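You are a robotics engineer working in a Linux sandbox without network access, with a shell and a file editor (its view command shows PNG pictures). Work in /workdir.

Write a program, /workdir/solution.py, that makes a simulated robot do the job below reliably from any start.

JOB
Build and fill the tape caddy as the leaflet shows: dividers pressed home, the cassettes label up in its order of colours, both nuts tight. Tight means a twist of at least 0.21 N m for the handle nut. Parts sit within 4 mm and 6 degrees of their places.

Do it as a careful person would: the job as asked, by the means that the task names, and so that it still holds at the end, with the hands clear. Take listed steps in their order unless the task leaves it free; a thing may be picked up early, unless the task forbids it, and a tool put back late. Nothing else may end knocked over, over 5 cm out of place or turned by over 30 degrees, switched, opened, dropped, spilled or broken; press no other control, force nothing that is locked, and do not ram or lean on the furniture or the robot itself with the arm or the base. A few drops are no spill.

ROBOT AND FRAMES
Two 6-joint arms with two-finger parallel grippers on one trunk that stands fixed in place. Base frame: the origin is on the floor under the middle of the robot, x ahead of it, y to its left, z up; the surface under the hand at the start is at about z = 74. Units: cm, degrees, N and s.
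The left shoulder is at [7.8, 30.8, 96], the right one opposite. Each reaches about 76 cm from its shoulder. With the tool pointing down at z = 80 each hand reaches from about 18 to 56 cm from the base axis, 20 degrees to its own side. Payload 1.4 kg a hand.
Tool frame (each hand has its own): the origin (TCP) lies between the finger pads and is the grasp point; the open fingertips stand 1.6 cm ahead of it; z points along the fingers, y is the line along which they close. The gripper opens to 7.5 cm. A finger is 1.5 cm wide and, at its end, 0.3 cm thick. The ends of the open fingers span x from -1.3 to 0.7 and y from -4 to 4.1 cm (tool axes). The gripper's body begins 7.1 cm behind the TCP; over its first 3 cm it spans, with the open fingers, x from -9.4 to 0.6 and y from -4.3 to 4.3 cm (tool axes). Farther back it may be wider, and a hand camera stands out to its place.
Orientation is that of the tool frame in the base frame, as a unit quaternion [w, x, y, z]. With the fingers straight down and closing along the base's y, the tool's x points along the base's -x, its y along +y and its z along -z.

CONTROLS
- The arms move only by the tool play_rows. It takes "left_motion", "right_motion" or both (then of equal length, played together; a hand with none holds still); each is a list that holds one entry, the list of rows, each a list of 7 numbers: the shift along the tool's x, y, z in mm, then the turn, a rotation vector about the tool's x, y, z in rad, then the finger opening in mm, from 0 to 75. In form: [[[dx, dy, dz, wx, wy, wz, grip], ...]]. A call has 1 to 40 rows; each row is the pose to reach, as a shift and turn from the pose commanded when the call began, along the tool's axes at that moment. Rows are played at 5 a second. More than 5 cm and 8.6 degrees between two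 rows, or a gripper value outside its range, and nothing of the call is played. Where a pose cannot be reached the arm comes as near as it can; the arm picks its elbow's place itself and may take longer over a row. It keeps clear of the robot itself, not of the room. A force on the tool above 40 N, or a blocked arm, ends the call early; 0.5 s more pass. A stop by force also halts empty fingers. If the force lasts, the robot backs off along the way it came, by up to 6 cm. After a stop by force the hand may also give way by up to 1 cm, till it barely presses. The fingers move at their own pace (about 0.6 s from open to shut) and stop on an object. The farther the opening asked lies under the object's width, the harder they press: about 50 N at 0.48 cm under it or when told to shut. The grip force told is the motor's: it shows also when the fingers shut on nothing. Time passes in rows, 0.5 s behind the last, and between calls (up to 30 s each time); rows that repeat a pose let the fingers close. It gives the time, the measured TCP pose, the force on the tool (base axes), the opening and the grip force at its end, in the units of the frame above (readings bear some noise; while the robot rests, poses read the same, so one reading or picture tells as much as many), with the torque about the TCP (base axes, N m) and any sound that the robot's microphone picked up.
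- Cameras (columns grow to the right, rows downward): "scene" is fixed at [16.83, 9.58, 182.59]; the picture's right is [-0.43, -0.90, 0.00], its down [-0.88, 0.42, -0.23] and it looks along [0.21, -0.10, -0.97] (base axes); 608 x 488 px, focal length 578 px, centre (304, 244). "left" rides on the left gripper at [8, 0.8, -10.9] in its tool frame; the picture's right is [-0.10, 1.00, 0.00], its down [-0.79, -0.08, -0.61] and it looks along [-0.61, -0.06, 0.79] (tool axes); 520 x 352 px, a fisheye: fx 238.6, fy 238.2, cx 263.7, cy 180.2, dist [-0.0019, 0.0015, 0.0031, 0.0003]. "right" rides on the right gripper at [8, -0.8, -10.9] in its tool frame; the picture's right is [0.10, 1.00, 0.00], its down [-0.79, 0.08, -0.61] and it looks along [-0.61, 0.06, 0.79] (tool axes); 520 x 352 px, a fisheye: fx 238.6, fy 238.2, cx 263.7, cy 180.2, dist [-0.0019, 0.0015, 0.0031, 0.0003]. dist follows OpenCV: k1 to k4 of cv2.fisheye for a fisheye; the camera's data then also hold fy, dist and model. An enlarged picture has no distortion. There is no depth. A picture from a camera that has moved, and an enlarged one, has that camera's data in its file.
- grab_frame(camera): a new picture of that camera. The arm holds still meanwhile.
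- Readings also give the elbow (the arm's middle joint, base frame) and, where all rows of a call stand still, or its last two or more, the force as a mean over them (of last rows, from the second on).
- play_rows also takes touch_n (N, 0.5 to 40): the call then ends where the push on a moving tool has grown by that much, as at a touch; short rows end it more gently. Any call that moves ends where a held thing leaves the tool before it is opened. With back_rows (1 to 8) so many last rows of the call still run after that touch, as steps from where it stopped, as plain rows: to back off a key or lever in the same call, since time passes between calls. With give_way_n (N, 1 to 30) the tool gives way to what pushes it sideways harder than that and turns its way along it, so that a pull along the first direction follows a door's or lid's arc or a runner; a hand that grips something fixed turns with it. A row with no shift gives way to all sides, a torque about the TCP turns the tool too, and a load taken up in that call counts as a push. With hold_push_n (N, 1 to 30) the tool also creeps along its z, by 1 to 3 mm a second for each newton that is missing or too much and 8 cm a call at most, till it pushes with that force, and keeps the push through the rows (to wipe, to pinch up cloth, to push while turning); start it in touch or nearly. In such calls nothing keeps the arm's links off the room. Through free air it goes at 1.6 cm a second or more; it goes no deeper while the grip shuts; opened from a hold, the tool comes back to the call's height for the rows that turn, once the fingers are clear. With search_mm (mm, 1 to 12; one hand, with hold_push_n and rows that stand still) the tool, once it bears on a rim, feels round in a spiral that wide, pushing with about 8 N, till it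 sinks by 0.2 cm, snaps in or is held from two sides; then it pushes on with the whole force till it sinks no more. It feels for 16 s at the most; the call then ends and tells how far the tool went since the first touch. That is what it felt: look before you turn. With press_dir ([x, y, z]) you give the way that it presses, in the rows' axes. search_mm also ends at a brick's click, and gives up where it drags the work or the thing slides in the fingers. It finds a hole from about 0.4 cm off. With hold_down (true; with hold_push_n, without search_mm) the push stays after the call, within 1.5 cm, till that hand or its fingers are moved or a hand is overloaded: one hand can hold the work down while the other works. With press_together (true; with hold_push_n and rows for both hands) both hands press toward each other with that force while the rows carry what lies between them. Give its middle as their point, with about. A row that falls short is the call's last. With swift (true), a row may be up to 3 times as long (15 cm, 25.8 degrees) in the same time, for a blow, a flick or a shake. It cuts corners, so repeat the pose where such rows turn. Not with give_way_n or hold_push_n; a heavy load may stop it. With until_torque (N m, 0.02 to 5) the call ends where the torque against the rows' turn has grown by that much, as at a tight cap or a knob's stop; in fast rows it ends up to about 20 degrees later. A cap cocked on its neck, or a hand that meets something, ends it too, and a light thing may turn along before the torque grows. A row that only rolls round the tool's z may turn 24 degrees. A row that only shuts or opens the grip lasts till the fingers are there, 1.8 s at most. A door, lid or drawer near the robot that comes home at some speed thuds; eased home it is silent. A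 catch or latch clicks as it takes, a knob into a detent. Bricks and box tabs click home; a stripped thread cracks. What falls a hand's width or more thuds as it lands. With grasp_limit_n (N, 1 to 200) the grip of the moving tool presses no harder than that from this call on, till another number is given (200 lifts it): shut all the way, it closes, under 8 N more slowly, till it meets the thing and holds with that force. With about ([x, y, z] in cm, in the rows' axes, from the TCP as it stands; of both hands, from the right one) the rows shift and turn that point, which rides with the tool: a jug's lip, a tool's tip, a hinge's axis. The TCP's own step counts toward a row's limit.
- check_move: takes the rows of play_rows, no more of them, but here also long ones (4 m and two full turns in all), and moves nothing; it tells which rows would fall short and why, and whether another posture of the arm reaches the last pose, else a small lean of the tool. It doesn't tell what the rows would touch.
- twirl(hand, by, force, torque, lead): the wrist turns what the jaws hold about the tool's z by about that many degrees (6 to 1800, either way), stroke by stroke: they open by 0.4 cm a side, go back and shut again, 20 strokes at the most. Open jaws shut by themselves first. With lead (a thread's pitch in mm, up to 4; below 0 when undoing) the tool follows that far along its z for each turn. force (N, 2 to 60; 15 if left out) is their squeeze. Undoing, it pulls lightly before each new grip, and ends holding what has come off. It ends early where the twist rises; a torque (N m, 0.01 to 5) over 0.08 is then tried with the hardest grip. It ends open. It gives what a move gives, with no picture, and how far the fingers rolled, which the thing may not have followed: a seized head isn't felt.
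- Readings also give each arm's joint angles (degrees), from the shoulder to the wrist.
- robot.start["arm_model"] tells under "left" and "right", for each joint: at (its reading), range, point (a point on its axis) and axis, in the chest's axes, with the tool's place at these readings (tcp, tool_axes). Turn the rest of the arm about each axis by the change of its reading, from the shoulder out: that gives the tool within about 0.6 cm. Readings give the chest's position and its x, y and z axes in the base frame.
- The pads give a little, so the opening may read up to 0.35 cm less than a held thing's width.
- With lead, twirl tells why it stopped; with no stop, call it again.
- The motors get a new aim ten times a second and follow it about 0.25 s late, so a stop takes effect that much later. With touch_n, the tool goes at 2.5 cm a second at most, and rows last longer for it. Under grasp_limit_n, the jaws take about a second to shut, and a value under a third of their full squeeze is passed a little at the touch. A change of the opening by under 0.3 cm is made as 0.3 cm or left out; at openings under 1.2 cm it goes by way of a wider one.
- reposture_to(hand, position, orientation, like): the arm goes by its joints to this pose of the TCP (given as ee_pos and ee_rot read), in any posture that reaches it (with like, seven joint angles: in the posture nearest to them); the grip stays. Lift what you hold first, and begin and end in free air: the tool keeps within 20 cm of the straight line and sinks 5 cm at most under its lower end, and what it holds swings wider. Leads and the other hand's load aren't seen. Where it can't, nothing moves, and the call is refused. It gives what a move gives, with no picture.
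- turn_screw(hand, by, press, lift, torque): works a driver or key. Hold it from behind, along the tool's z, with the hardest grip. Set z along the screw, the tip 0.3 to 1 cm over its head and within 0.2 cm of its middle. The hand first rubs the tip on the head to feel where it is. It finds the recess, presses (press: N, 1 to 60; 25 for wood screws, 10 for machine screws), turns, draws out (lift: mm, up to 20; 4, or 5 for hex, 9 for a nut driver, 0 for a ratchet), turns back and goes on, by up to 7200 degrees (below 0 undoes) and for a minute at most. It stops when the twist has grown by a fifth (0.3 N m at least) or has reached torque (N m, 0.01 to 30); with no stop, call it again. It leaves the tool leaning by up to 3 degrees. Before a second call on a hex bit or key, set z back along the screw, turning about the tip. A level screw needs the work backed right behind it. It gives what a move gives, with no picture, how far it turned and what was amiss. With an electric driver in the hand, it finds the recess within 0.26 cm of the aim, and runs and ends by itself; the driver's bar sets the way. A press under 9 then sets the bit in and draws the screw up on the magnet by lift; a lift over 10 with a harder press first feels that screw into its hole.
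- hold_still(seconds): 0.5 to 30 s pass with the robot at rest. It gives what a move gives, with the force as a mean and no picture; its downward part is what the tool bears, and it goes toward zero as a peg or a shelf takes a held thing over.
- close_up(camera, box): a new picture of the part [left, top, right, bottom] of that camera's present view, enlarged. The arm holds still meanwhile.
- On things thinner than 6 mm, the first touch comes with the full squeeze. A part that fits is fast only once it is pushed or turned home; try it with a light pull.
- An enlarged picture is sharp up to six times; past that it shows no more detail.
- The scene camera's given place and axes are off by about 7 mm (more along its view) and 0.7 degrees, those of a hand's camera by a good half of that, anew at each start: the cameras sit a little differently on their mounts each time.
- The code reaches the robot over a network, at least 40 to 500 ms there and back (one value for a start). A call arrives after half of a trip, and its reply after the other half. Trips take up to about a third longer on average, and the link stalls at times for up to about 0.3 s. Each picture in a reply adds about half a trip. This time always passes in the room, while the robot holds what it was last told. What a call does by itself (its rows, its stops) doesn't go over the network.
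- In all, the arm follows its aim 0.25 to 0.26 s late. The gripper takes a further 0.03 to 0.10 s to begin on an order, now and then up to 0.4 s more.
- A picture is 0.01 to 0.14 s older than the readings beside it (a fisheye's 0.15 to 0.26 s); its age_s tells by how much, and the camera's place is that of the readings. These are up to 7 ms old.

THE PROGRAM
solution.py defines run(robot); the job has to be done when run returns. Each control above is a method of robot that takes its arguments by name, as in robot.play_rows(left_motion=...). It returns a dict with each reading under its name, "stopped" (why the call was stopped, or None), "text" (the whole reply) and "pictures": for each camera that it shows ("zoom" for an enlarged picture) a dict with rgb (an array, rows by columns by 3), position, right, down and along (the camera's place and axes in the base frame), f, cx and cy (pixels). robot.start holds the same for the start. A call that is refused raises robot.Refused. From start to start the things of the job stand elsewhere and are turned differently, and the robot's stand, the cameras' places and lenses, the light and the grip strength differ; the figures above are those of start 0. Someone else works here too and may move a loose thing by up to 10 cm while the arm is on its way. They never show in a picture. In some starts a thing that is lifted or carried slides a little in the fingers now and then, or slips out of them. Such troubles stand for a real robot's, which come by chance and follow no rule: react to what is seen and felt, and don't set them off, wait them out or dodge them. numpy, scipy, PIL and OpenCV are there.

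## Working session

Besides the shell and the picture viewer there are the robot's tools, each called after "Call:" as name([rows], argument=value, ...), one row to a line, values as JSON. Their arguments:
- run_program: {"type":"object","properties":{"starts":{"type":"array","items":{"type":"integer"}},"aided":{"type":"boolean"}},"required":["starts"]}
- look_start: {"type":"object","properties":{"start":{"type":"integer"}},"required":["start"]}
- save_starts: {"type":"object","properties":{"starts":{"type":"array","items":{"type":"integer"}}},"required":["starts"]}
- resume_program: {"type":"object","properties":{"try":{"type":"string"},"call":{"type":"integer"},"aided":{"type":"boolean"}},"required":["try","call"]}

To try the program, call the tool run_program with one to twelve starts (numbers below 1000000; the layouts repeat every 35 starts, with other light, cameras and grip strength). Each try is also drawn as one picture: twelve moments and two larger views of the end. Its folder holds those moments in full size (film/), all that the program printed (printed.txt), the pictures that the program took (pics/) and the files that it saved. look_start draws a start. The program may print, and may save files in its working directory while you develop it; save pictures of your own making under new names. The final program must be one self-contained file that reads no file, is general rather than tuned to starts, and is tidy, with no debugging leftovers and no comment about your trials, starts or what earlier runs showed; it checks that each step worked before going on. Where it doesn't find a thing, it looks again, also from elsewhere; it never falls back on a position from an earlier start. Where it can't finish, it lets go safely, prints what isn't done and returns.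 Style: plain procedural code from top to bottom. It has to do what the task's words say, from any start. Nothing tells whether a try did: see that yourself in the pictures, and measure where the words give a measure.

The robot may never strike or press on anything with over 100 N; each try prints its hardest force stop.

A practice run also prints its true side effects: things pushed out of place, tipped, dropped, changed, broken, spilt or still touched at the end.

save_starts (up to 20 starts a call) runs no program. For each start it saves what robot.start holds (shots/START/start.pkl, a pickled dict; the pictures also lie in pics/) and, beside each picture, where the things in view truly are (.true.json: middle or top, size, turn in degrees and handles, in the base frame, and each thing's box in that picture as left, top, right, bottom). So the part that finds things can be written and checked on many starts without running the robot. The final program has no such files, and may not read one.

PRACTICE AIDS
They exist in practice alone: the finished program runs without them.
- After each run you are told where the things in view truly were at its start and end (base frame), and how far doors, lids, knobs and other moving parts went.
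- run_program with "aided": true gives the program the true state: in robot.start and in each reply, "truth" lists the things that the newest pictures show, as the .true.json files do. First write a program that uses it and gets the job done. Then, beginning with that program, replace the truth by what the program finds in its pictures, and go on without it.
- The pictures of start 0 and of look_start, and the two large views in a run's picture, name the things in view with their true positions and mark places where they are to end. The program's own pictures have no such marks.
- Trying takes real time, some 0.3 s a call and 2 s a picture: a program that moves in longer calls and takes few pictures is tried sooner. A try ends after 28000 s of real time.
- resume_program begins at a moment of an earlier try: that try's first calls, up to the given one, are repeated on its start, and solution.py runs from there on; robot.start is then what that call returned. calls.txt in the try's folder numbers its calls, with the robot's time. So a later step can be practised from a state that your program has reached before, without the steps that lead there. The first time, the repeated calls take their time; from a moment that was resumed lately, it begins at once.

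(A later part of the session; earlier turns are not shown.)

```bash
cd /workdir && wc -l src/*.py | tail -40 && cat src/fit.py
```

```text
    54 src/cam.py
    58 src/coll.py
    40 src/devcal.py
    12 src/devcal_fn.py
    26 src/devjob.py
    39 src/devmove.py
    46 src/devrun.py
    17 src/devtruth.py
    94 src/drag.py
    67 src/exp0.py
    41 src/exp1.py
    32 src/exp10.py
    18 src/exp11.py
     9 src/exp12.py
    23 src/exp13.py
    14 src/exp14.py
     1 src/exp15.py
    31 src/exp2.py
    25 src/exp3.py
    18 src/exp4.py
     5 src/exp5.py
     8 src/exp6.py
    15 src/exp7.py
    17 src/exp8.py
    35 src/exp9.py
   266 src/find.py
   222 src/fit.py
    29 src/goal.py
   208 src/job.py
   166 src/kin.py
   298 src/look.py
   314 src/move.py
   149 src/parts.py
   215 src/plan.py
    97 src/screw.py
   110 src/shapes.py
   154 src/state.py
   207 src/survey.py
   126 src/track.py
  3547 total


# ---------------------------------------------------------------- fitting a part to the base

def lower_corners(name):
    corners = corners_of(name)
    return corners[np.argsort(corners[:, 2])[:4]]


def doubt(name):
    """The standard error, sideways, of a held part's lower corners against the base."""
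    T, _, cov = relative("base", name)
    J = [T[:2, :3] @ np.c_[np.eye(3), -np.cross(np.eye(3), p)] for p in apply(inv(where(name)), lower_corners(name))]
    return max(np.linalg.eigvalsh(j @ cov @ j.T).max() for j in J) ** 0.5


def tool_for(name, seat, height=0.0):
    """The tool's pose that holds a part so high over its seat."""
    return up(height) @ where("base") @ seat @ inv(VALUE[name])


def height_over(name, seat):
    return relative("base", name)[0][2, 3] - seat[2, 3] + bent(PARENT[name])


def watch(name, seat):
    """Bring the free hand's camera to where it sees a held part from the side. Tells whether it got there."""
    hand, points = PARENT[name], corners_of(name)
    own = unit((points.mean(0) - where(hand + " camera")[:3, 3]) * [1, 1, 0])
    ARM[hand]["claims"] = [solve_exactly(hand, tool_for(name, seat, h)) for h in (0, 3)]
    ARM[other(hand)]["grip"] = 75.0
    q = find_view(other(hand), points, (20, 34), lambda sight: 3 * (sight @ own) ** 2, [name], (15, 60))
    there = q is not None and go(other(hand), q)
    ARM[hand]["claims"] = []
    return there


def sight_in(name, seat, cameras):
    """Measure where a part stands against the base. Tells whether the base is still in its place."""
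    beside = [n for n in riders("base") if kind_of(n) == "divider" and 1 < abs(VALUE[n][0, 3] - seat[0, 3]) < 4]
    for camera in cameras:
        points = np.vstack([corners_of(name), lower_corners(name) - 2.0 * UP])
        if look(camera, ["base"], points, 200 if camera in HANDS else 90)["base"] is False and not in_place("base"):
            return False
        look(camera, ["base", *beside, name], points, 20 if camera in HANDS else 40)
        log("sighted", camera, "doubt %.3f" % doubt(name), offset(seat, relative("base", name)[0]) * [1, 1, 1, 57, 57, 57])
    return True


def bear_down(hand, point, forces, depth):
    """Push a point of the tool straight down, harder and harder, till something snaps or gives way by depth.
    Tells whether it did either."""
    top, rest, snaps = apply(where(hand), point)[2] + bent(hand), ARM[hand]["joints"], ROOM["snaps"]
    for force in forces:
        reply = push(hand, rest, point, force)
        sunk = top - apply(where(hand), point)[2] - bent(hand)
        done = ROOM["snaps"] > snaps or sunk > depth
        log("push", force, sunk, ARM[hand]["force"], reply.get("heard"))
        if done or reply["stopped"] or ARM[hand]["force"][2] > 31:
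            break
    relax(hand)
    return done


def press_top(hand, name, most):
    """Press on the middle of a part's top with the shut fingertips, which hover over it."""
    set_grip(hand, 0, grasp_limit_n=20)
    R = where(hand)[:3, :3]
    tip = np.array([-np.clip(4 * R[2, 0], -0.55, 0.55), 0, 1.6])
    top = where(name)[:3, 3] * [1, 1, 0] + corners_of(name)[:, 2].max() * UP
    T = pose(R, top - R @ tip)
    if workable(hand, T, PICK_PATH[:1], name, 0.0):
        nudge(hand, up(0.7) @ T)
        settle(hand, up(0.7) @ T, tip[None], 0.1)
        free = feel(hand)
        for _ in range(8):
            sink(hand, 0.25, 0.2, T)
            if touching(hand, free):
                bear_down(hand, tip, range(6, most, 4), 1.2)
                break
        rise(hand, 2.5)
    set_grip(hand, 4)


def astray(name):
    """How far a part that was let go lies from its seat, as a share of what is allowed."""
    T = inv(THING[name]["seat"]) @ relative("base", name)[0]
    turn = np.arccos(min(T[2, 2], 1)) if THING[name]["kind"] in ROUND else np.linalg.norm(rotvec(T[:3, :3]))
    return max(np.linalg.norm(T[:3, 3]) / 0.35, turn / (5 * DEG))


def inspect(name, hand):
    """Look from the side whether a part sits on its seat, without taking that for granted. If it doesn't, it
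    counts as loose again."""
    sights, against = [], 0
    for camera, distances in ((hand, (16, 28)), (other(hand), (18, 34)), (hand, (22, 36)), (other(hand), (24, 40))):
        if against < 2 and take_view(camera, corners_of(name), distances,
                                     liking=unlike(sights), hidden=[name], slopes=(25, 55)):
            sights.append(sight_line(camera, where(name)[:3, 3]))
            if look(camera, ["base"], corners_of(name), 200)["base"] is False and not in_place("base"):
                relocate("base")
                continue
            loosen(name, variances([0.05, 0.1, 0.3], [3, 2, 1]))
            verdict = look(camera, [name], border=20)[name]
            log("inspected", name, camera, verdict, astray(name))
            if verdict and astray(name) < 1:
                return True
            against += verdict is not None
    if against:
        attach(name, None)
        loosen(name, variances(0.2, 3))
    return not against


def finish(name, seat, snaps):
    """Press a divider home, let go of the part and check it. Tells whether it sits as it should."""
    hand, kind = PARENT[name], THING[name]["kind"]
    if kind == "divider" and ROOM["snaps"] == snaps:
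        bear_down(hand, VALUE[name][:3, 3], range(8, 32, 4), 0.7)
    THING[name]["seat"] = seat
    play_left = variances([0.08, 0.08, 0.2], [1, 1, 30 if kind in ROUND else 0.8])
    let_go(name, "base", seat, play_left / 12 if ROOM["snaps"] > snaps else play_left)
    for _ in range(3):
        if kind == "divider" and ROOM["snaps"] == snaps and sight_in(name, seat, [hand]):
            press_top(hand, name, 48)
    log("FITTED", name, ROOM["snaps"] - snaps, offset(seat, VALUE[name]) * [10, 10, 10, 57, 57, 57])
    return kind == "nut" or kind == "divider" and ROOM["snaps"] > snaps or inspect(name, hand)


def line_up(name, seat, height, off, tolerance):
    """Hold a part so high over its seat and so far off its line."""
    hand = PARENT[name]
    settle(hand, shift(off) @ tool_for(name, seat, height), apply(inv(where(hand)), lower_corners(name)), tolerance)


def lower(name, seat, gate, floor, off):
    """Lower a held part past the height of a gate, at first so far off its line, till it is down to the floor
    or something stops it or pushes it aside. Tells whether it got all the way."""
    hand, kind = PARENT[name], THING[name]["kind"]
    free, leeway = feel(hand), 0.27 if kind == "cassette" and not floor else 0.45
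    for _ in range(36):
        height, aside = height_over(name, seat), offset(seat, relative("base", name)[0])[:2]
        if not holding(name) or height < floor - 0.12:
            break
        if height > 0.3 and np.linalg.norm(aside) > leeway + np.linalg.norm(off):
            log("ASIDE", aside)
            return False
        if touching(hand, free):
            if height < 0.4 or kind == "cassette" or not bear_down(hand, VALUE[name][:3, 3], (5, 10), 0.3):
                break
            continue
        guided = height < gate - 0.5
        depth = np.clip(height - max(floor, 1.5), 0.3, 1.3) if guided else 0.28
        sink(hand, depth, 0.3, shift(off * (not guided)) @ tool_for(name, seat))
        log("sink", lag(hand), ARM[hand]["force"], offset(seat, relative("base", name)[0]) * [10, 10, 10, 57, 57, 57])
    return holding(name) and height_over(name, seat) < floor + dict(cassette=0.25, nut=0.3).get(kind, 0.45)


def pass_gate(name, seat, gate, floor, ways):
    """Bring a held part down past the height at which it could catch on something; where it does, measure again
    and try a little to each side, in two ways. Tells whether it got down to the floor."""
    hand, (a, b) = PARENT[name], 0.15 * np.array(ways)
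    for attempt, off in enumerate([0 * a, 0 * a, a, -a, 0 * a, b, -b]):
        if not off.any():
            if not sight_in(name, seat, [hand, "scene"]):
                return False
            if (attempt or doubt(name) > 0.03) and watch(name, seat) and not sight_in(name, seat, [other(hand)]):
                return False
        off = where("base")[:3, :2] @ off
        line_up(name, seat, gate + 0.35, off, 0.06)
        if lower(name, seat, gate, floor, off):
            return True
        if holding(name):
            log("BLOCKED", name, height_over(name, seat))
            sink(hand, height_over(name, seat) - max(lag(hand), 0.2) - gate - 0.55)
            loosen("base", slack("base", 0.05, 0.15))
        if not check_hold(name) or np.abs(offset(seat, relative("base", name)[0])[3:]).max() > 0.4:
            return False
    return False


def fit(name, seat):
    """Lower a held part into its seat, given in the base's frame, and let go. Tells whether it went home."""
    hand, kind, snaps = PARENT[name], THING[name]["kind"], ROOM["snaps"]
    beside = kind == "cassette" and abs(seat[0, 3] - MIDDLE) > 2.5 * PITCH
    aside = where("base")[:3, 0] * np.sign(MIDDLE - seat[0, 3]) * beside
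    q = solve_exactly(hand, shift(1.2 * aside) @ tool_for(name, seat, HOVER[kind]))
    there = approach(hand, q, [solve_exactly(hand, tool_for(name, seat))])
    if not (check_hold(name) and there and sight_in(name, seat, [hand])):
        return False
    path = fitting_path(kind, where("base") @ seat)
    if not workable(hand, tool_for(name, seat), path, name, opening_for(kind, THING[name]["width"])):
        log("not workable")
        return False
    line_up(name, seat, HOVER[kind], aside, 0.25)
    nudge(hand, shift(0.35 * aside) @ tool_for(name, seat, ENTRY[kind] + 0.55), 0.8)
    gates = [(ENTRY[kind], 0, [(0, 1), (1, 0)])]
    if kind == "cassette":
        gates = [(ENTRY[kind], RAIL + 0.6, [(1, 0), (2, 0)]), (RAIL, 0, [(0, 1), (0, 2)])]
    if all(pass_gate(name, seat, *gate) for gate in gates):
        return finish(name, seat, snaps)
    if holding(name):
        rise(hand, max(HOVER[kind] - height_over(name, seat), 1.0))
    return False


def orient(name):
    """Look at a part's end faces till it is known which one has the dowel holes or the label."""
    kind, sights = THING[name]["kind"], []
    for k in range(8):
        if name not in THING or THING[name].get("oriented") or ROOM["moved"]:
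            break
        T = where(name)
        hand = nearer_hand(T[:3, 3]) if k % 4 < 3 else other(nearer_hand(T[:3, 3]))
        side = np.sign(T[2, 2] if abs(T[2, 2]) > 0.7 else (-1) ** k * T[:3, 2] @ (ARM[hand]["foot"] - T[:3, 3]))
        face = apply(T, [(0, s * y, side * SIZE[kind][2] / 2) for y in MARKED[kind] for s in (-1, 1)])
        if take_view(hand, face, (16, 32), hidden=[name], slopes=(20, 88),
                     liking=lambda s: 15 * np.maximum(0.68 + side * s @ T[:3, 2], 0) + 0.3 * unlike(sights)(s)):
            sights.append(sight_line(hand, T[:3, 3]))
            if check_things(hand, [name], border=90, neighbours=True) and not THING[name].get("oriented"):
                check_things(hand, [name], border=15)
    return name in THING and "oriented" in THING[name] and not ROOM["moved"]
```

```bash
cd /workdir && cat src/job.py && cat src/goal.py
```

```text
# ---------------------------------------------------------------- the job

PATIENCE = 7200.0


def refresh():
    """Check that all loose things still are where they were, and find those that aren't."""
    if not any(ARM[hand]["held"] for hand in HANDS):
        check_table()
    for name in sorted(ROOM["moved"], key=lambda name: (name not in FIXTURES, name)):
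        if name in FIXTURES:
            relocate(name)
        else:
            search([name])
    ROOM["moved"].clear()


def loose_parts():
    return [name for name in THING if PARENT[name] is None and name not in FIXTURES]


def caddy_space(height):
    """The box that the caddy fills once it is built up to this height, with a margin."""
    return where("base") @ shift([MIDDLE, 0, height / 2]), np.array([ROD + 2.0, 6.4, height / 2 + 0.8])


def set_aside(name, in_front=0.0):
    """Move a part, held or not, to a free place on the table, leaving so much room in front of the base.
    Tells whether that worked."""
    middle, half = caddy_space(ROD_TOP)
    spaces = [(middle, half), (shift(-in_front * AHEAD) @ middle, half)]
    for attempt in range(4):
        if name not in THING:
            return False
        poses = table_poses(THING[name]["kind"], obstacles([name]) + spaces, 4 + 3 * attempt)
        steady = min([toll for _, toll, _, _ in poses], default=0) + 0.07 * (1 + attempt)
        goals = [T for T, toll, _, _ in poses if toll < steady]
        steps = plan_transfer(name, goals, PICK_PATH, spots=0, whim=0.25 * attempt) if goals else []
        log("ASIDE PLAN", name, [(s[0], float(s[3]), s[4][:3, 3].round(1).tolist()) for s in steps])
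        if steps and (holding(name) or pick(name, *steps[0][:4])) and put(name, steps[0][4]):
            return True
        refresh()
    return False


def clear_way(name, x):
    """Set aside a loose part that keeps the hands from this part or from its seat, or else draw the part closer.
    Tells whether anything was moved."""
    ends = np.array([where(name)[:3, 3], apply(where("base"), [x, 0, PLATE])])
    near = sorted((n for n in loose_parts() if n != name), key=lambda n: box_gap(ends, *blocks_of(n)[0]).min())
    for group in [[n] for n in near[:4]] + [near[:3], near]:
        if plan_fitting(name, x, without=group) and any(set_aside(n) for n in group):
            return True
    return name in THING and not can_pick(name, obstacles([name])) and hook(name)


def draw_base(limit=np.inf):
    """Draw the base closer, a few cm at a time and keeping it square, while the hands hardly reach its high seats
    or it stands farther ahead than the limit."""
    def cost(T):
        return strain(T) + 8 * max(T[0, 3] - limit, 0) + (T[0, 0] / 0.07) ** 2

    for _ in range(12):
        T, fixed = where("base"), obstacles(["base", *riders("base"), *loose_parts()])
        if not strain(T) and T[0, 3] < limit + 0.5:
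            break
        pulls = [(x, across, along) for x in RODS for across in (0, 2.5, 4.5) for along in (0, 3, -3)]
        gain, pull = max([(cost(T) - cost(base_motion(*pull) @ T), pull) for pull in pulls
                          if stays_clear("base", base_motion(*pull), fixed)], default=(0, None))
        if gain < 1:
            break
        ahead = [name for name in loose_parts() if not stays_clear("base", base_motion(*pull), blocks_of(name))]
        if not (any(set_aside(name, 8) for name in ahead) if ahead else drag_base(*pull)) and not ROOM["moved"]:
            break
        refresh()


def make_room(names, height):
    """Move those of the parts away that the caddy would shut in once it is built up to this height."""
    for name in names:
        for attempt in range(7):
            if name not in loose_parts() or can_pick(name, obstacles([name]) + [caddy_space(height)]):
                break
            log("SHUT IN", name)
            if can_pick(name, obstacles([name])) and set_aside(name):
                break
            if not hook(name) and not ROOM["moved"] and attempt:
                x, y, _ = where(name)[:3, 3] - where("base")[:3, 3]
                if not (0 < x < 17 and abs(y) < 20) or PARENT.get("handle") == "base":
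                    break
                draw_base(where("base")[0, 3] - 4)
            refresh()


def install(name, x, insist):
    """Bring a part to its seat at x along the base, with as many regrasps as it takes, and if it is a nut,
    tighten it. Tells whether that is done."""
    setbacks = misfits = 0
    while setbacks < 10 and ROOM["clock"] < PATIENCE:
        refresh()
        if name not in THING and not search([name]):
            return False
        if PARENT[name] != "base":
            if THING[name]["kind"] in MARKED and not orient(name):
                setbacks += 1 if ROOM["moved"] else 4
                continue
            steps = plan_fitting(name, x, whim=0.25 * setbacks)
            log("PLAN", name, 0.0, [(s[0], float(s[3]), s[4][:3, 3].round(1).tolist()) for s in steps])
            if not steps:
                if not (set_aside(name) if holding(name) else insist and clear_way(name, x)):
                    return False
                setbacks += 1
                continue
            seat = inv(where("base")) @ steps[-1][4]
            if not holding(name) and not pick(name, *steps[0][:4]):
                log("SETBACK pick")
                setbacks += 1
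                continue
            if len(steps) > 1:
                setbacks += 0.3 if put(name, steps[0][4]) else 1
                continue
            if not fit(name, seat):
                log("SETBACK fit")
                setbacks, misfits = setbacks + 1, misfits + (not ROOM["moved"])
                if misfits == 2 and holding(name) and set_aside(name):
                    THING[name].pop("oriented", None)
                misfits %= 2
                continue
        if name not in NUTS or tighten(name, 0.1 * setbacks):
            return True
        setbacks += 1
    return False


def do_step(names, seats):
    """Fit like parts to their seats, each to one that is near it. Gives the names of those left over."""
    tries, seats = {name: [] for name in names}, list(seats)

    def trouble(name, x):
        miss = np.sum((relative("base", name)[0][:2, 3] - [x, 0]) ** 2) if name in THING else 1e4
        return 1e6 * miss if name in riders("base") else miss + 1e4 * tries[name].count(x)

    while tries:
        names = list(tries)
        cost = np.array([[trouble(name, x) for x in seats] for name in names])
        failures, _, name, x = min((len(tries[names[i]]), cost[i, k], names[i], seats[k])
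                                   for i, k in zip(*linear_sum_assignment(cost)))
        if failures == 3:
            break
        if install(name, x, failures > 0):
            del tries[name]
            seats.remove(x)
            log("DONE", name)
        else:
            log("FAILED", name)
            tries[name].append(x)
            if holding(name) and not set_aside(name):
                break
        checkpoint()
    return list(tries)


def steps_for(order):
    """The leaflet's steps: the parts, their seats along the base and the height that the caddy then has."""
    return [(DIVIDERS, [MIDDLE + PITCH * (k - 2.5) for k in range(6)], PLATE + 3.8), (UPRIGHTS, RODS, PLATE + 10.5),
            *[([colour], [MIDDLE + PITCH * (k - 3)], PLATE + 10.5) for k, colour in enumerate(order)],
            (["handle"], [MIDDLE], PLATE + 12.1), (NUTS, RODS, ROD_TOP), (["bottle"], [RECESS], ROD_TOP)]


def clear_hands():
    """Put down whatever is still in a hand and take both arms out of the way."""
    for hand in HANDS:
        name = ARM[hand]["held"]
        with suppress(LINK["robot"].Refused, LookupError):
            if holding(name):
                set_aside(name)
        with suppress(LINK["robot"].Refused):
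            free = feel(hand)
            for _ in range(80):
                if holding(name) and not touching(hand, free):
                    sink(hand, 0.5)
            if ARM[hand]["held"]:
                let_go(name, None, where(name), variances(1.0, 10))
    for hand in HANDS * 2:
        with suppress(LINK["robot"].Refused):
            park(hand)


def run(robot):
    LINK["robot"] = robot
    start_filter(robot.start)
    undone = DIVIDERS + UPRIGHTS + list(COLOURS) + ["handle"] + NUTS + ["bottle"]
    try:
        order = survey()
        for names, seats, height in steps_for(order) if order else []:
            if "handle" in undone:
                draw_base()
            make_room([name for name in undone if name not in names], height)
            left = do_step(names, seats)
            undone = [name for name in undone if name in left or name not in names]
            if left:
                break
    except (robot.Refused, LookupError) as trouble:
        print("Stopped early:", trouble)
    clear_hands()
    print("Not done: " + ", ".join(undone) if undone else "The caddy is built and filled.")


# ---------------------------------------------------------------- where the parts belong

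SEAT = dict(divider=PLATE + 1.9, upright=PLATE + 5.25, cassette=PLATE + 3.45, handle=PLATE + 11.3,
            nut=ROD_TOP + 0.17, bottle=4.42)
ENTRY = dict(divider=1.1, upright=13.4, cassette=3.8, handle=2.9, nut=0.6, bottle=1.2)
HOVER = dict(divider=4.5, upright=15.0, cassette=8.0, handle=4.5, nut=2.6, bottle=4.0)


def fitting_path(kind, seat):
    """The moves, from its seat, that a part makes on its way in."""
    path = [up(h) for h in np.unique([0, ENTRY[kind] / 2, ENTRY[kind] + 0.4, HOVER[kind]])]
    return path + [about(seat[:3, 3], -a * DEG) for a in (35, 70) if kind == "nut"]


def plan_fitting(name, x, **options):
    """Plan how to bring a part to its seat at x along the base."""
    kind = THING[name]["kind"]
    seat = where("base") @ shift([x, 0, SEAT[kind]])
    goals = [seat @ spin(a * DEG) for a in range(0, 360, 15 if kind in ROUND else 180)]
    goals += [T @ FLIP for T in goals if kind == "handle"]

    def liking(T, G):
        """Hold a part by its thin sides, and one that must be pressed home where the push goes through it."""
        across = np.abs(G[:, 1 if kind == "handle" else 0, 1]) < 0.9
        return 2.0 * across * (kind not in ROUND) + 1.5 * (1 + (T @ G)[:, 2, 2]) * (1 if kind == "divider" else 0.3)

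    return plan_transfer(name, goals, fitting_path(kind, seat), liking, **options)
```

```bash
cd /workdir && cat src/find.py && cat src/survey.py
```

```text
# ---------------------------------------------------------------- finding things

# Colours against the table's own: log(red / green), log(blue / green) and log(green), each with its spread.
TONE = dict(table=((0, 0, -0.15), (0.09, 0.075, 0.75)), pale=((0.45, -0.28, 0.18), (0.09, 0.13, 0.36)),
            brown=((0.53, -0.16, -0.5), (0.14, 0.13, 0.42)), shade=((0.47, -0.28, -0.75), (0.2, 0.2, 0.85)),
            brass=((0.55, -1.05, -0.1), (0.25, 0.55, 0.8)), white=((0.28, 0.0, 0.3), (0.09, 0.1, 0.55)),
            cap=((-0.1, 0.5, -0.5), (0.25, 0.22, 0.8)), green=((-0.27, -0.5, 0.0), (0.22, 0.22, 0.7)),
            red=((1.25, -0.1, -0.7), (0.4, 0.2, 0.8)), blue=((-0.1, 0.5, -0.25), (0.22, 0.2, 0.7)),
            yellow=((0.37, -1.0, 0.35), (0.12, 0.5, 0.6)), purple=((0.58, 0.58, -0.5), (0.22, 0.25, 0.7)),
            orange=((0.77, -0.68, 0.0), (0.18, 0.3, 0.6)), black=((0.28, 0.0, -0.8), (0.13, 0.13, 0.5)))
TONE.update(dict.fromkeys(("tray", "sticker", "steel"), ((0.28, 0.0, -0.2), (0.14, 0.14, 1.3))),
            gleam=((0.35, -0.12, 0.6), (0.12, 0.25, 0.35)), bleached=((0.29, -0.19, 0.32), (0.11, 0.1, 0.22)))
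# The colours of a thing's top and those of its sides.
LOOKS = dict(base=("brown", "shade"), divider=("pale bleached", "shade"), handle=("pale bleached", "shade"),
             upright=("brown", "shade"), nut=("brass gleam", "brass"), bottle=("cap", "white"),
             leaflet=("white", "white"), rack=(" ".join(COLOURS[:6]), "tray"))
LEVEL, ASKEW = 0.03, 6.0


def pixel_grid(pic, step):
    h, w = pic["rgb"].shape[:2]
    return np.stack(np.meshgrid(np.arange(0.0, w, step), np.arange(0.0, h, step)), -1)


def on_plane(pic, uv, z):
    """Where the rays of pixels meet the level plane at height z; far away for those that never do."""
    C = where(pic["camera"] + " camera")
    d = rays(pic, uv) @ C[:3, :3].T
    return C[:3, 3] + d * ((z - C[2, 3]) / np.minimum(d[..., 2], -1e-3))[..., None]


def tones(pic):
    """The picture's colours against the table's, which takes out the camera's brightness and colour cast."""
    if "tones" not in pic:
        rgb, P = smooth(pic, 0.8)[::4, ::4], on_plane(pic, pixel_grid(pic, 4), TABLE)
        r, g, b = np.moveaxis(rgb, -1, 0)
        table = (np.abs(P[..., 0] - 52) < 30) & (np.abs(P[..., 1]) < 55) & (g > 1.15 * r) & (b > r) & (g > 50)
        if table.mean() > 0.12 or pic["camera"] + " tint" not in ROOM:
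            ROOM[pic["camera"] + " tint"] = np.median(rgb[table], 0) if table.any() else np.array(PAINT["table"])
        L = np.log((smooth(pic, 0.8) + 6) / (ROOM[pic["camera"] + " tint"] + 6)).astype(np.float32)
        pic["tones"] = np.stack([L[..., 0] - L[..., 1], L[..., 2] - L[..., 1], L[..., 1]], -1)
    return pic["tones"]


def likeness(tone, paint):
    """From 1 for the paint's own colour down to 0."""
    centre, spread = np.array(TONE[paint], np.float32)
    return 1 / (1 + np.sum(((tone - centre) / spread) ** 2, -1) ** 3 / 3)


def map_table(pic):
    """Widen the known outline of the table by what a picture shows of it. Tells whether it shows any."""
    bare = (likeness(tones(pic), "table") > 0.6) & (tones(pic)[..., 2] > -0.5)
    bare = cv2.morphologyEx(bare.astype(np.uint8), cv2.MORPH_OPEN, np.ones((7, 7)))[::3, ::3] > 0
    P = on_plane(pic, pixel_grid(pic, 3)[bare], TABLE)[:, :2]
    P = P[(np.abs(P[:, 0] - 62) < 48) & (np.abs(P[:, 1]) < 80)]
    if len(P) > 100:
        outer = ConvexHull(np.vstack([P, ROOM["outline"]]))
        ROOM["outline"], ROOM["sides"] = outer.points[outer.vertices], outer.equations
    return len(P) > 100


def table_margin(P):
    """How far points lie inside the table's outline, in front of or beside the leaflet and within reach."""
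    margin = -(P[..., :2] @ ROOM["sides"][:, :2].T + ROOM["sides"][:, 2]).max(-1)
    if "leaflet" in THING:
        T = where("leaflet")
        back, aside = np.moveaxis((P[..., :2] - T[:2, 3]) @ unit(T[:2, :2].T).T, -1, 0)
        away = np.min([np.linalg.norm((P - ARM[hand]["foot"])[..., :2], axis=-1) for hand in HANDS], 0)
        margin = np.min([margin, np.maximum(-7.5 - back, np.abs(aside) - 22), 80 - away], 0)
    return margin


def evidence(pic, kind, colour):
    """Three maps. For a thing's top and for its sides: up to 1 where a pixel has their colour and nothing known
    explains it, down to -1 where it shows something else that is known. The third has the distance to that.
    With the colour None, any colour will do."""
    tone, grid, solids = tones(pic), pixel_grid(pic, 4), surroundings(pic)
    depth, index = (v.reshape(grid.shape[:2]) for v in cast(0 * UP, rays(pic, grid).reshape(-1, 3), solids)[:2])
    paints = np.array([s["paint"] if s["paint"] in TONE else "" for _, s in solids] + ["table"])[index]
    beyond = (index < 0) & (table_margin(on_plane(pic, grid, TABLE + 1)) < -3)
    off = ~in_view(pic, grid, -2) | beyond & (kind != "leaflet")

    def enlarge(cells, grow):
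        cells = cv2.dilate(cells.astype(np.float32), np.ones((grow, grow)))
        return cv2.resize(cells, tone.shape[1::-1], interpolation=cv2.INTER_NEAREST)

    def like(names):
        return np.max([likeness(tone, paint) for paint in names.split()], 0)

    known = like("table")
    for paint in set(paints.flat) - {"", "table"}:
        known = np.maximum(known, like(paint + " shade" * (paint in ("pale", "brown"))) * enlarge(paints == paint, 4))
    top, side = map(like, LOOKS.get(kind, [colour or "sticker"] * 2))
    motley = dict(rack=0.8, cassette=0.45).get(kind, 0) * (1 - like("pale bleached brown")) if colour else 0.7
    top = np.maximum(top, motley * (1 - known))
    blank = enlarge(off | (paints == ""), 2) > 0
    maps = [np.where(blank, 0, own - known - 0.2 * (1 - own) * (1 - known))
            for own in (top, np.maximum(side, 0.85 * top))] + [enlarge(np.minimum(depth, 999), 2)]
    return np.pad(np.stack(maps, -1), ((1, 1), (1, 1), (0, 0))).astype(np.float32)


@lru_cache(None)
def skin(kind):
    """Points on a thing's surface, each with its normal times the area it stands for."""
    solids = dict(bottle=part_shape("bottle")[::2], rack=part_shape("rack")[:1] + [
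        box(RACK_SLOTS[3], [21.5, 10.9, 6.9], "mixed")]).get(kind, part_shape(kind, "mixed")[:1])
    points, normals = [], []
    for s in solids:
        half = s["half"]
        cell = np.sqrt(half @ np.roll(half, 1) * 8 / 150)
        for i in range(3):
            counts = np.where(np.arange(3) == i, 1, np.clip(np.round(2 * half / cell), 2, 26)).astype(int)
            P = np.stack(np.meshgrid(*[(np.arange(n) + 0.5) / n * 2 - 1 for n in counts]), -1).reshape(-1, 3)
            for sign in (-1, 1):
                P[:, i] = sign
                Q, N = P.copy(), np.tile(sign * np.eye(3)[i] * 4 * half.prod() / half[i] / len(P), (len(P), 1))
                if s["kind"] == "cone":
                    Q[:, :2] = unit(P[:, :2]) * np.abs(P[:, :2]).max(1, keepdims=True)
                    N = 0.8 * (N if i == 2 else Q * [1, 1, 0] * np.linalg.norm(N[0]))
                points.append(apply(s["T"], Q * half))
                normals.append(N)
    return np.vstack(points), np.vstack(normals)


def stances(kind):
    """The ways a thing may be found resting on the table, one for each that looks different."""
    if kind == "base":
        return [shift(TABLE * UP)]
    if kind == "leaflet":
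        return [pose(rot([0, 30 * DEG, 0]), (TABLE + 13.15) * UP)]
    turns = dict(divider=[(0, 90, 0), (0, 0, 0), (90, 0, 0)], upright=[(0, 0, 0), (0, 90, 0), (90, 0, 0)],
                 cassette=[(0, 90, 0), (0, 0, 0), (90, 0, 0)], handle=[(0, 0, 0), (90, 0, 0)],
                 bottle=[(0, 0, 0), (90, 0, 0)], nut=[(0, 0, 0), (90, 0, 0)]).get(kind, [(0, 0, 0)])
    turns = [rot(np.radians(turn)) for turn in turns]
    return [pose(R, UP * (TABLE + np.abs(R[2]) @ SIZE[kind] / 2)) for R in turns]


def explained(pic, maps, kind, T):
    """For poses of a thing: the area of the picture that it would explain there, and all that it covers."""
    points, normals = skin(kind)
    top = points[:, 2] > 2.3 if kind == "bottle" else T[:, 2, :3] @ unit(normals).T > 0.45
    T = inv(where(pic["camera"] + " camera")) @ T
    turn = np.swapaxes(T[:, :3, :3], 1, 2)
    P = points @ turn + T[:, None, :3, 3]
    dist, values = np.linalg.norm(P, axis=-1), pick_pixels(maps, project(pic, P) + 1)
    area = np.maximum(-np.sum(P * (normals @ turn), -1), 0) / dist
    return np.sum(area * (dist < values[..., 2] + 0.5) * np.where(top, values[..., 0], values[..., 1]), 1), area.sum(1)


def relief(near):
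    """A function that lets poses of a part come down on the known things round a point."""
    steps = np.arange(-30, 30, 0.3)
    sky = np.stack([*np.meshgrid(near[0] + steps, near[1] + steps), np.full((200, 200), TABLE + 20)], -1).reshape(-1, 3)
    solids = [pair for name, thing in THING.items() if name != "leaflet" and PARENT[name] not in HANDS
              for pair in spread_out(thing["shape"], where(name))]
    heights = np.maximum(20 - cast(sky, np.tile(-UP, (len(sky), 1)), solids)[0], 0).reshape(200, 200)
    heights = cv2.erode(heights.astype(np.float32), np.ones((2, 2)))

    def come_down(kind, T):
        P = place_balls(T, part_balls(kind))[..., :3]
        return up((TABLE + pick_pixels(heights, (P[..., :2] - near[:2] + 30) / 0.3) - P[..., 2]).max(1)) @ T

    return come_down


def climb(pic, maps, kind, T, come_down=None):
    """Improve a guess by trial, on its level or else lying anyhow. Gives the area explained, its share and the pose."""
    size = np.abs(skin(kind)[0]).max()
    for width in np.geomspace(1, 0.1, 16 if come_down else 10):
        d = width * RANDOM.standard_normal((70, 6)) * np.repeat([0.25 * size ** 0.8, 0.5 / size ** 0.4], 3)
        d *= [1, 1, 0, bool(come_down), bool(come_down), 1]
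        d[0] = 0
        tries = pose(Rotation.from_rotvec(d[:, 3:]).as_matrix() @ T[:3, :3], T[:3, 3] + d[:, :3])
        tries = come_down(kind, tries) if come_down else tries
        gain, area = explained(pic, maps, kind, tries)
        T = tries[np.argmax(gain)]
    return gain.max(), gain.max() / area[np.argmax(gain)], T


def guesses(pic, kind, colour, near=None, reach=np.inf, count=4, fallen=False):
    """The poses at which a thing of this kind best explains what is unexplained in a picture, best first, each with
    the degrees by which it may lean. A fallen thing may also lie anyhow on others or stand in a slot."""
    maps, found = evidence(pic, kind, colour), []
    seeds = np.argwhere(cv2.blur(maps[1:-1, 1:-1, 0], (3, 3)) > 0.55)[:, ::-1].astype(float)
    size = np.abs(skin(kind)[0]).max()
    for stance in stances(kind) + [None] * fallen:
        if stance is None:
            top = TABLE + RANDOM.uniform(1, 10, len(seeds))
        else:
            top = stance[2, 3] if kind == "leaflet" else apply(stance, skin(kind)[0])[:, 2].max()
        P = on_plane(pic, seeds, top)
        P = P[(table_margin(P) > -2) & (np.linalg.norm(P[:, :2] - (0 if near is None else near[:2]), axis=1) < reach)]
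        if len(P) < 4:
            continue
        P = P[np.unique(np.round(P[:, :2] / min(size / 4, 2.0)), axis=0, return_index=True)[1]]
        P = P[RANDOM.integers(len(P), size=6000 if stance is None else min(60 * len(P), 2400))] * [1, 1, 0]
        T, come_down = shift(P) @ spin(RANDOM.uniform(-1, 1, len(P)) * (0.8 if kind == "leaflet" else np.pi)), None
        if stance is None:
            leans = Rotation.from_rotvec(RANDOM.normal(0, 0.3, (len(P), 3)) * RANDOM.random((len(P), 1))).as_matrix()
            come_down = relief(near)
            T = come_down(kind, T @ pose(leans, 0 * UP) @ pose(np.array(stances(kind))[RANDOM.integers(
                len(stances(kind)), size=len(P)), :3, :3], 0 * UP))
        else:
            T = T @ stance
        score = explained(pic, maps, kind, T)[0]
        for k in range(count + 4 * (stance is None)):
            if score.max() > 0:
                best, apart = T[np.argmax(score)], (0.15 if stance is None and k < 4 else 0.8) * size
                score[np.linalg.norm(T[:, :2, 3] - best[:2, 3], axis=1) < apart] = 0
                gain, share, best = climb(pic, maps, kind, best, come_down)
                found.append((0.88 * gain, share, best, ASKEW) if stance is None else (gain, share, best, LEVEL))
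    if fallen and kind == "cassette":
        slots = [where("rack") @ shift(slot) for slot in RACK_SLOTS]
        slots += [where("base") @ shift([MIDDLE + PITCH * (k - 3), 0, SEAT[kind]]) for k in range(7)]
        for T, gain, area in zip(slots, *explained(pic, maps, kind, np.array(slots))):
            found.append((1.5 * gain, 4 * gain / area, T, ASKEW / 3))
    found = [guess for guess in found if guess[1] > (0.15 if fallen else 0.3) and table_margin(guess[2][:3, 3]) > -0.5]
    found.sort(key=lambda guess: -guess[0])
    log("guesses", kind, [(round(float(g), 1), round(float(q), 2), T[:3, 3].round(1).tolist(), lean) for g, q, T, lean in found[:4]])
    return [guess[2:] for guess in found]


def suppose(pic, name, T, lean):
    """Enter a thing at a pose that was guessed from a picture."""
    add_thing(name, T, level_cov(T, 8.0, 25, 1.0 if name == "leaflet" else lean))
    camera, size = pic["camera"] + " camera", THING[name]["shape"][0]["reach"]
    sight = unit(relative(name, camera)[0][:3, 3])
    noise = variances(0.15 + 0.05 * size, 2 + 12 / size + lean)
    noise[:3, :3] += 9.0 * np.outer(sight, sight)
    tie(name, camera, noise)


def find_in(pic, name, by_shape=False):
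    """Look for a thing in a picture and check each guess in an enlarged one. Tells whether it was found."""
    kind, colour, fallen, tried = kind_of(name), None if by_shape else name, name in LAST_SEEN, []
    least = dict(base=0.6, rack=0.6, leaflet=0.52, bottle=0.58).get(kind, 0.62 if fallen else 0.7)
    found = guesses(pic, kind, colour, LAST_SEEN[name], 24, fallen=True) if fallen else []
    for T, lean in found + guesses(pic, kind, colour):
        if len(tried) == 4 or any(np.linalg.norm(T[:2, 3] - p) < 2.5 for p in tried):
            continue
        tried.append(T[:2, 3])
        suppose(pic, name, T, lean)
        corners, size = corners_of(name), THING.pop(name)["shape"][0]["reach"]
        close = snapshot(pic["camera"], corners, 25 if fallen else 10)
        options = guesses(close, kind, colour, T[:3, 3], size + 2, 1, fallen)[:5 if fallen else 2]
        options += [(G @ (FLIP if kind == "nut" else spin(np.pi)), lean) for G, lean in options
                    if kind == "base" or kind == "nut" and fallen]
        options += [(G @ shift([x, 0, 0]), lean) for G, lean in options if kind == "rack" for x in (-1.5, 1.5, -3, 3)]
        marks = []
        for G, lean in options:
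            suppose(close, name, G, lean)
            fit = fit_thing(close, name)
            rank = 0 if kind in FIXTURES else len(marks)
            marks.append(fit["share"] * min(fit["count"] / 25, 1) - 0.01 * lean - 0.02 * rank)
        log("marks", name, np.array(marks))
        if marks and max(marks) > least:
            suppose(close, name, *options[np.argmax(marks)])
            believe(fit_thing(close, name))
            read_ends(close, name)
            THING[name]["in sight"] = pic["camera"] == "scene"
            return True
        THING.pop(name, None)
    return False


# ---------------------------------------------------------------- the survey

DIVIDERS = ["divider %d" % k for k in range(1, 7)]
UPRIGHTS, NUTS = ["upright 1", "upright 2"], ["nut 1", "nut 2"]
LOOSE = ["leaflet", "base", "rack", "handle", "bottle"] + UPRIGHTS + DIVIDERS + NUTS


def find_missing(camera, names, by_shape=False):
    """Look for those of the things whose place is unknown."""
    if any(name not in THING for name in names):
        pic, failed = snapshot(camera), set()
        for name in names if map_table(pic) else []:
            if name not in THING and name.split()[0] not in failed and not find_in(pic, name, by_shape):
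                failed.add(name.split()[0])
        keep(pic, list(THING))


def step_aside(hand):
    """Swing an arm to where it hides least of the table from the scene camera."""
    x, y = np.meshgrid(np.arange(27, 70, 3.0), np.arange(-50, 52, 3.0))
    P = np.column_stack([x.ravel(), y.ravel(), np.full(x.size, TABLE + 1)])
    eye, now = where("scene camera")[:3, 3], ARM[hand]["joints"]
    q = np.radians(RANDOM.uniform([-125, -35, 85, 60, 90, 0], [-20, 15, 130, 80, 90, 0], (60, 6)))
    swing_out = PARK + np.multiply.outer(np.linspace(0.1, 1, 10), q - PARK)
    q = q[(posture_gap(hand, swing_out, obstacles()).min(0) > 2.5) & (tool_at(hand, q)[:, 2, 2] < -0.8)]
    cost = travel(now, q) / 3000
    for k, posture in enumerate(q):
        ARM[hand]["joints"] = posture
        cost[k] += np.mean(cast(eye, unit(P - eye), arm_solids(hand))[1] >= 0)
    ARM[hand]["joints"] = now
    return any(go(hand, posture) for posture in q[np.argsort(cost)[:3]])


def nearer_hand(point):
    return HANDS[int(point[1] < 0)]


def unlike(sights):
    """A cost for lines of sight that are near earlier ones."""
    return lambda sight: sum(3 * np.exp(-np.sum((sight - earlier) ** 2, 1) / 0.3) for earlier in sights)


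def sight_line(hand, point):
    return unit(point - where(hand + " camera")[:3, 3])


def view_from_above(hand, point, sights):
    patch = point + np.array([(x, y, 0) for x in (-7, 0, 7) for y in (-7, 0, 7)])
    there = take_view(hand, patch, (26, 36), liking=unlike(sights), hidden=list(THING), slopes=(40, 88))
    sights.append(sight_line(hand, point))
    return there


def confirm(name, camera):
    """Look at a part that was just found from another side too, and drop the find if it doesn't hold."""
    sights = [sight_line(camera, where(name)[:3, 3])]
    for hand in sorted(HANDS, key=lambda hand: hand != nearer_hand(where(name)[:3, 3])):
        if not ARM[hand]["held"] and take_view(hand, corners_of(name), (20, 32), liking=unlike(sights), hidden=[name]):
            verdict = look(hand, [name], border=40, ends=True)[name]
            log("confirm", name, verdict)
            if verdict is False:
                del THING[name]
            if verdict is not None:
                break


def search(names):
    """Look for things with every camera, from more and more places; for a lost part, first where it was last
    seen. Tells whether all were found."""
    before, near, sights = ROOM["unsure"], LAST_SEEN.get(names[0]), []
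    ROOM["unsure"] = max(before, 11.0)
    spots = [np.array([x, y, TABLE]) for x in (58, 34) for y in (0, 25, -25, 45, -45)]
    if near is None:
        spots = [None] + spots[:3] + [None] + spots[3:] + [None] + spots[::-1]
    else:
        spots.sort(key=lambda spot: np.linalg.norm(spot - near))
        spots = [near, near, None] * 2 + spots + [near] * 3
    for k, spot in enumerate(spots):
        if all(name in THING for name in names):
            break
        if spot is None:
            camera = "scene"
            for hand in HANDS * (k > 2):
                step_aside(hand)
        else:
            camera = nearer_hand(spot) if k % 2 == 0 or abs(spot[1]) > 15 else other(nearer_hand(spot))
            camera = other(camera) if ARM[camera]["held"] else camera
            if not view_from_above(camera, spot, sights if spot is near else []):
                continue
        missing, by_shape = [name for name in names if name not in THING], k > 4 and k % 3 != 1
        find_missing(camera, missing, by_shape)
        for name in missing:
            if name in THING and (by_shape or near is not None):
                confirm(name, camera)
    ROOM["unsure"] = before
    return all(name in THING for name in names)


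def relocate(name):
    """Find the base or the rack, with all that rides on it, wherever it was pushed to."""
    old, extra, sights, ROOM["unsure"] = VALUE[name], slack(name, 2.0, 8), [], 17.0
    steps = [(shift([x, y, 0]), a * DEG) for x in range(-8, 9, 4) for y in range(-8, 9, 4) for a in (-20, 0, 20)]
    for k, camera in enumerate(("scene", "scene") + HANDS * 2):
        for hand in HANDS * (k == 1):
            step_aside(hand)
        if camera in HANDS and not view_from_above(camera, old[:3, 3] * [1, 1, 0] + TABLE * UP, sights):
            continue
        pic, fits = snapshot(camera, corners_of(name), 200 if camera in HANDS else 65), []
        for step, angle in steps:
            VALUE[name] = step @ about(old[:3, 3], angle) @ old
            fits.append((fit_thing(pic, name, extra), VALUE[name]))
        marks = [fit["share"] * min(fit["count"] / 60, 1) for fit, _ in fits]
        log("RELOCATE", name, camera, np.sort(marks)[::-1][:12])
        if max(marks) > 0.62:
            fit, VALUE[name] = fits[np.argmax(marks)]
            loosen(name, extra)
            believe(fit)
            keep(pic, [name])
            ROOM["unsure"] = 0.0
            ROOM["moved"].discard(name)
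            THING[name]["in sight"] = camera == "scene"
            return
        VALUE[name] = old
    raise LookupError("the %s is nowhere to be seen" % name)


def calibrate(hand):
    """Learn an arm's true geometry by looking at the base from several sides."""
    pics, sights, good = [], [], 0
    for _ in range(9):
        if good == 5 or not take_view(hand, corners_of("base"), (32, 42) if good < 2 else (24, 36),
                                      liking=unlike(sights), hidden=["base"]):
            continue
        sights.append(sight_line(hand, where("base")[:3, 3]))
        pics.append(snapshot(hand))
        fit = fit_thing(pics[-1], "base")
        if fit["share"] < 0.6:
            wider = [fit_thing(pics[-1], "base", variances(cm, 2 * cm)) for cm in (1.0, 2.5)]
            fit = max(fit, *wider, key=lambda f: f["share"])
        log("calibrate", hand, fit["share"], fit["count"], fit["surprise"], fit["change"] * [1, 1, 1, 57, 57, 57])
        if fit["share"] > 0.5:
            believe(fit)
            good += 1
        keep(pics[-1], ["base"])
    return bool(pics) and calibrate_mount(hand, pics) and good >= 3


def read_colours(pic, spots, hidden):
    """The colours at seven groups of points, each colour once, or None if the picture leaves doubt."""
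    P = apply(inv(where(pic["camera"] + " camera")), spots)
    uv, dist = project(pic, P), np.linalg.norm(P, axis=-1)
    depth = cast(0 * UP, unit(P).reshape(-1, 3), surroundings(pic, [hidden]))[0].reshape(dist.shape)
    seen, tone = in_view(pic, uv, 3) & (depth > dist - 0.5), pick_pixels(tones(pic), uv)
    if seen.sum(1).min() < 3:
        return None
    distance = np.array([[np.median(np.linalg.norm((t[s] - TONE[c][0]) / TONE[c][1] * [1, 1, 0.5], axis=1))
                          for c in COLOURS] for t, s in zip(tone, seen)])
    order = linear_sum_assignment(distance)[1]
    log("colours", hidden, [COLOURS[k] for k in order], distance[range(7), order], np.sort(distance)[:, 1])
    sure = (distance.argmin(1) == order).all() and distance[range(7), order].max() < 2.5
    return [COLOURS[k] for k in order] if sure else None


def colours_on(name, spots):
    """Read a row of colours on a thing, with the scene camera or else from nearer."""
    for camera in ("scene", "left", "right", "left", "right", "left"):
        flat = apply(where(name), spots.reshape(-1, 3))
        if camera in HANDS and not take_view(camera, flat[::5], (22, 42), hidden=[name],
                                             slopes=(20, 60) if name == "leaflet" else (55, 88)):
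            continue
        pic = snapshot(camera, flat, 25)
        verdict = track(pic, name)
        found = verdict and read_colours(pic, apply(where(name), spots), name)
        keep(pic, [name])
        if found:
            return found
        if verdict is False:
            with suppress(LookupError):
                relocate(name)
    return None


def survey():
    """Find all things, calibrate both arms and read the colours. Gives the leaflet's order, or None."""
    ROOM.update(lens=LINK["robot"].start["pictures"]["scene"], unsure=11.0)
    map_table(adopt(ROOM["lens"], "scene"))
    for hand in HANDS:
        step_aside(hand)
    find_missing("scene", LOOSE)
    outline = ROOM["outline"]
    if not search(["base"]) or not all(calibrate(hand) or calibrate(hand) for hand in HANDS):
        return None
    ROOM["outline"] = outline  # What the hand cameras added before their calibration is too rough to keep.
    if not search(["leaflet"]):
        return None
    search(LOOSE)
    patch = np.array([(x, side * y, 0) for x in (-0.3, 0, 0.3) for y in (3.8, 4.3, 4.8) for side in (-1, 1)])
    drawn = np.array([[MIDDLE + PITCH * (k - 3), 0, 0] + patch for k in range(7)])
    order = colours_on("leaflet", PANEL + 0.518 * drawn[..., [2, 0, 1]] * [1, -1, 1])
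    racked = "rack" in THING and colours_on("rack", np.array([slot + 3.45 * UP + patch for slot in RACK_SLOTS]))
    for colour, slot in zip(racked or (), RACK_SLOTS):
        add_thing(colour, shift(slot), variances([0.1, 0.15, 0.03], [0.1, 1.0, 0.7]), "rack")
        THING[colour]["oriented"], THING["rack"]["shape"] = 0.7, THING["rack"]["shape"][:1]
    ROOM["unsure"] = 0.0
    return order if racked else None
```

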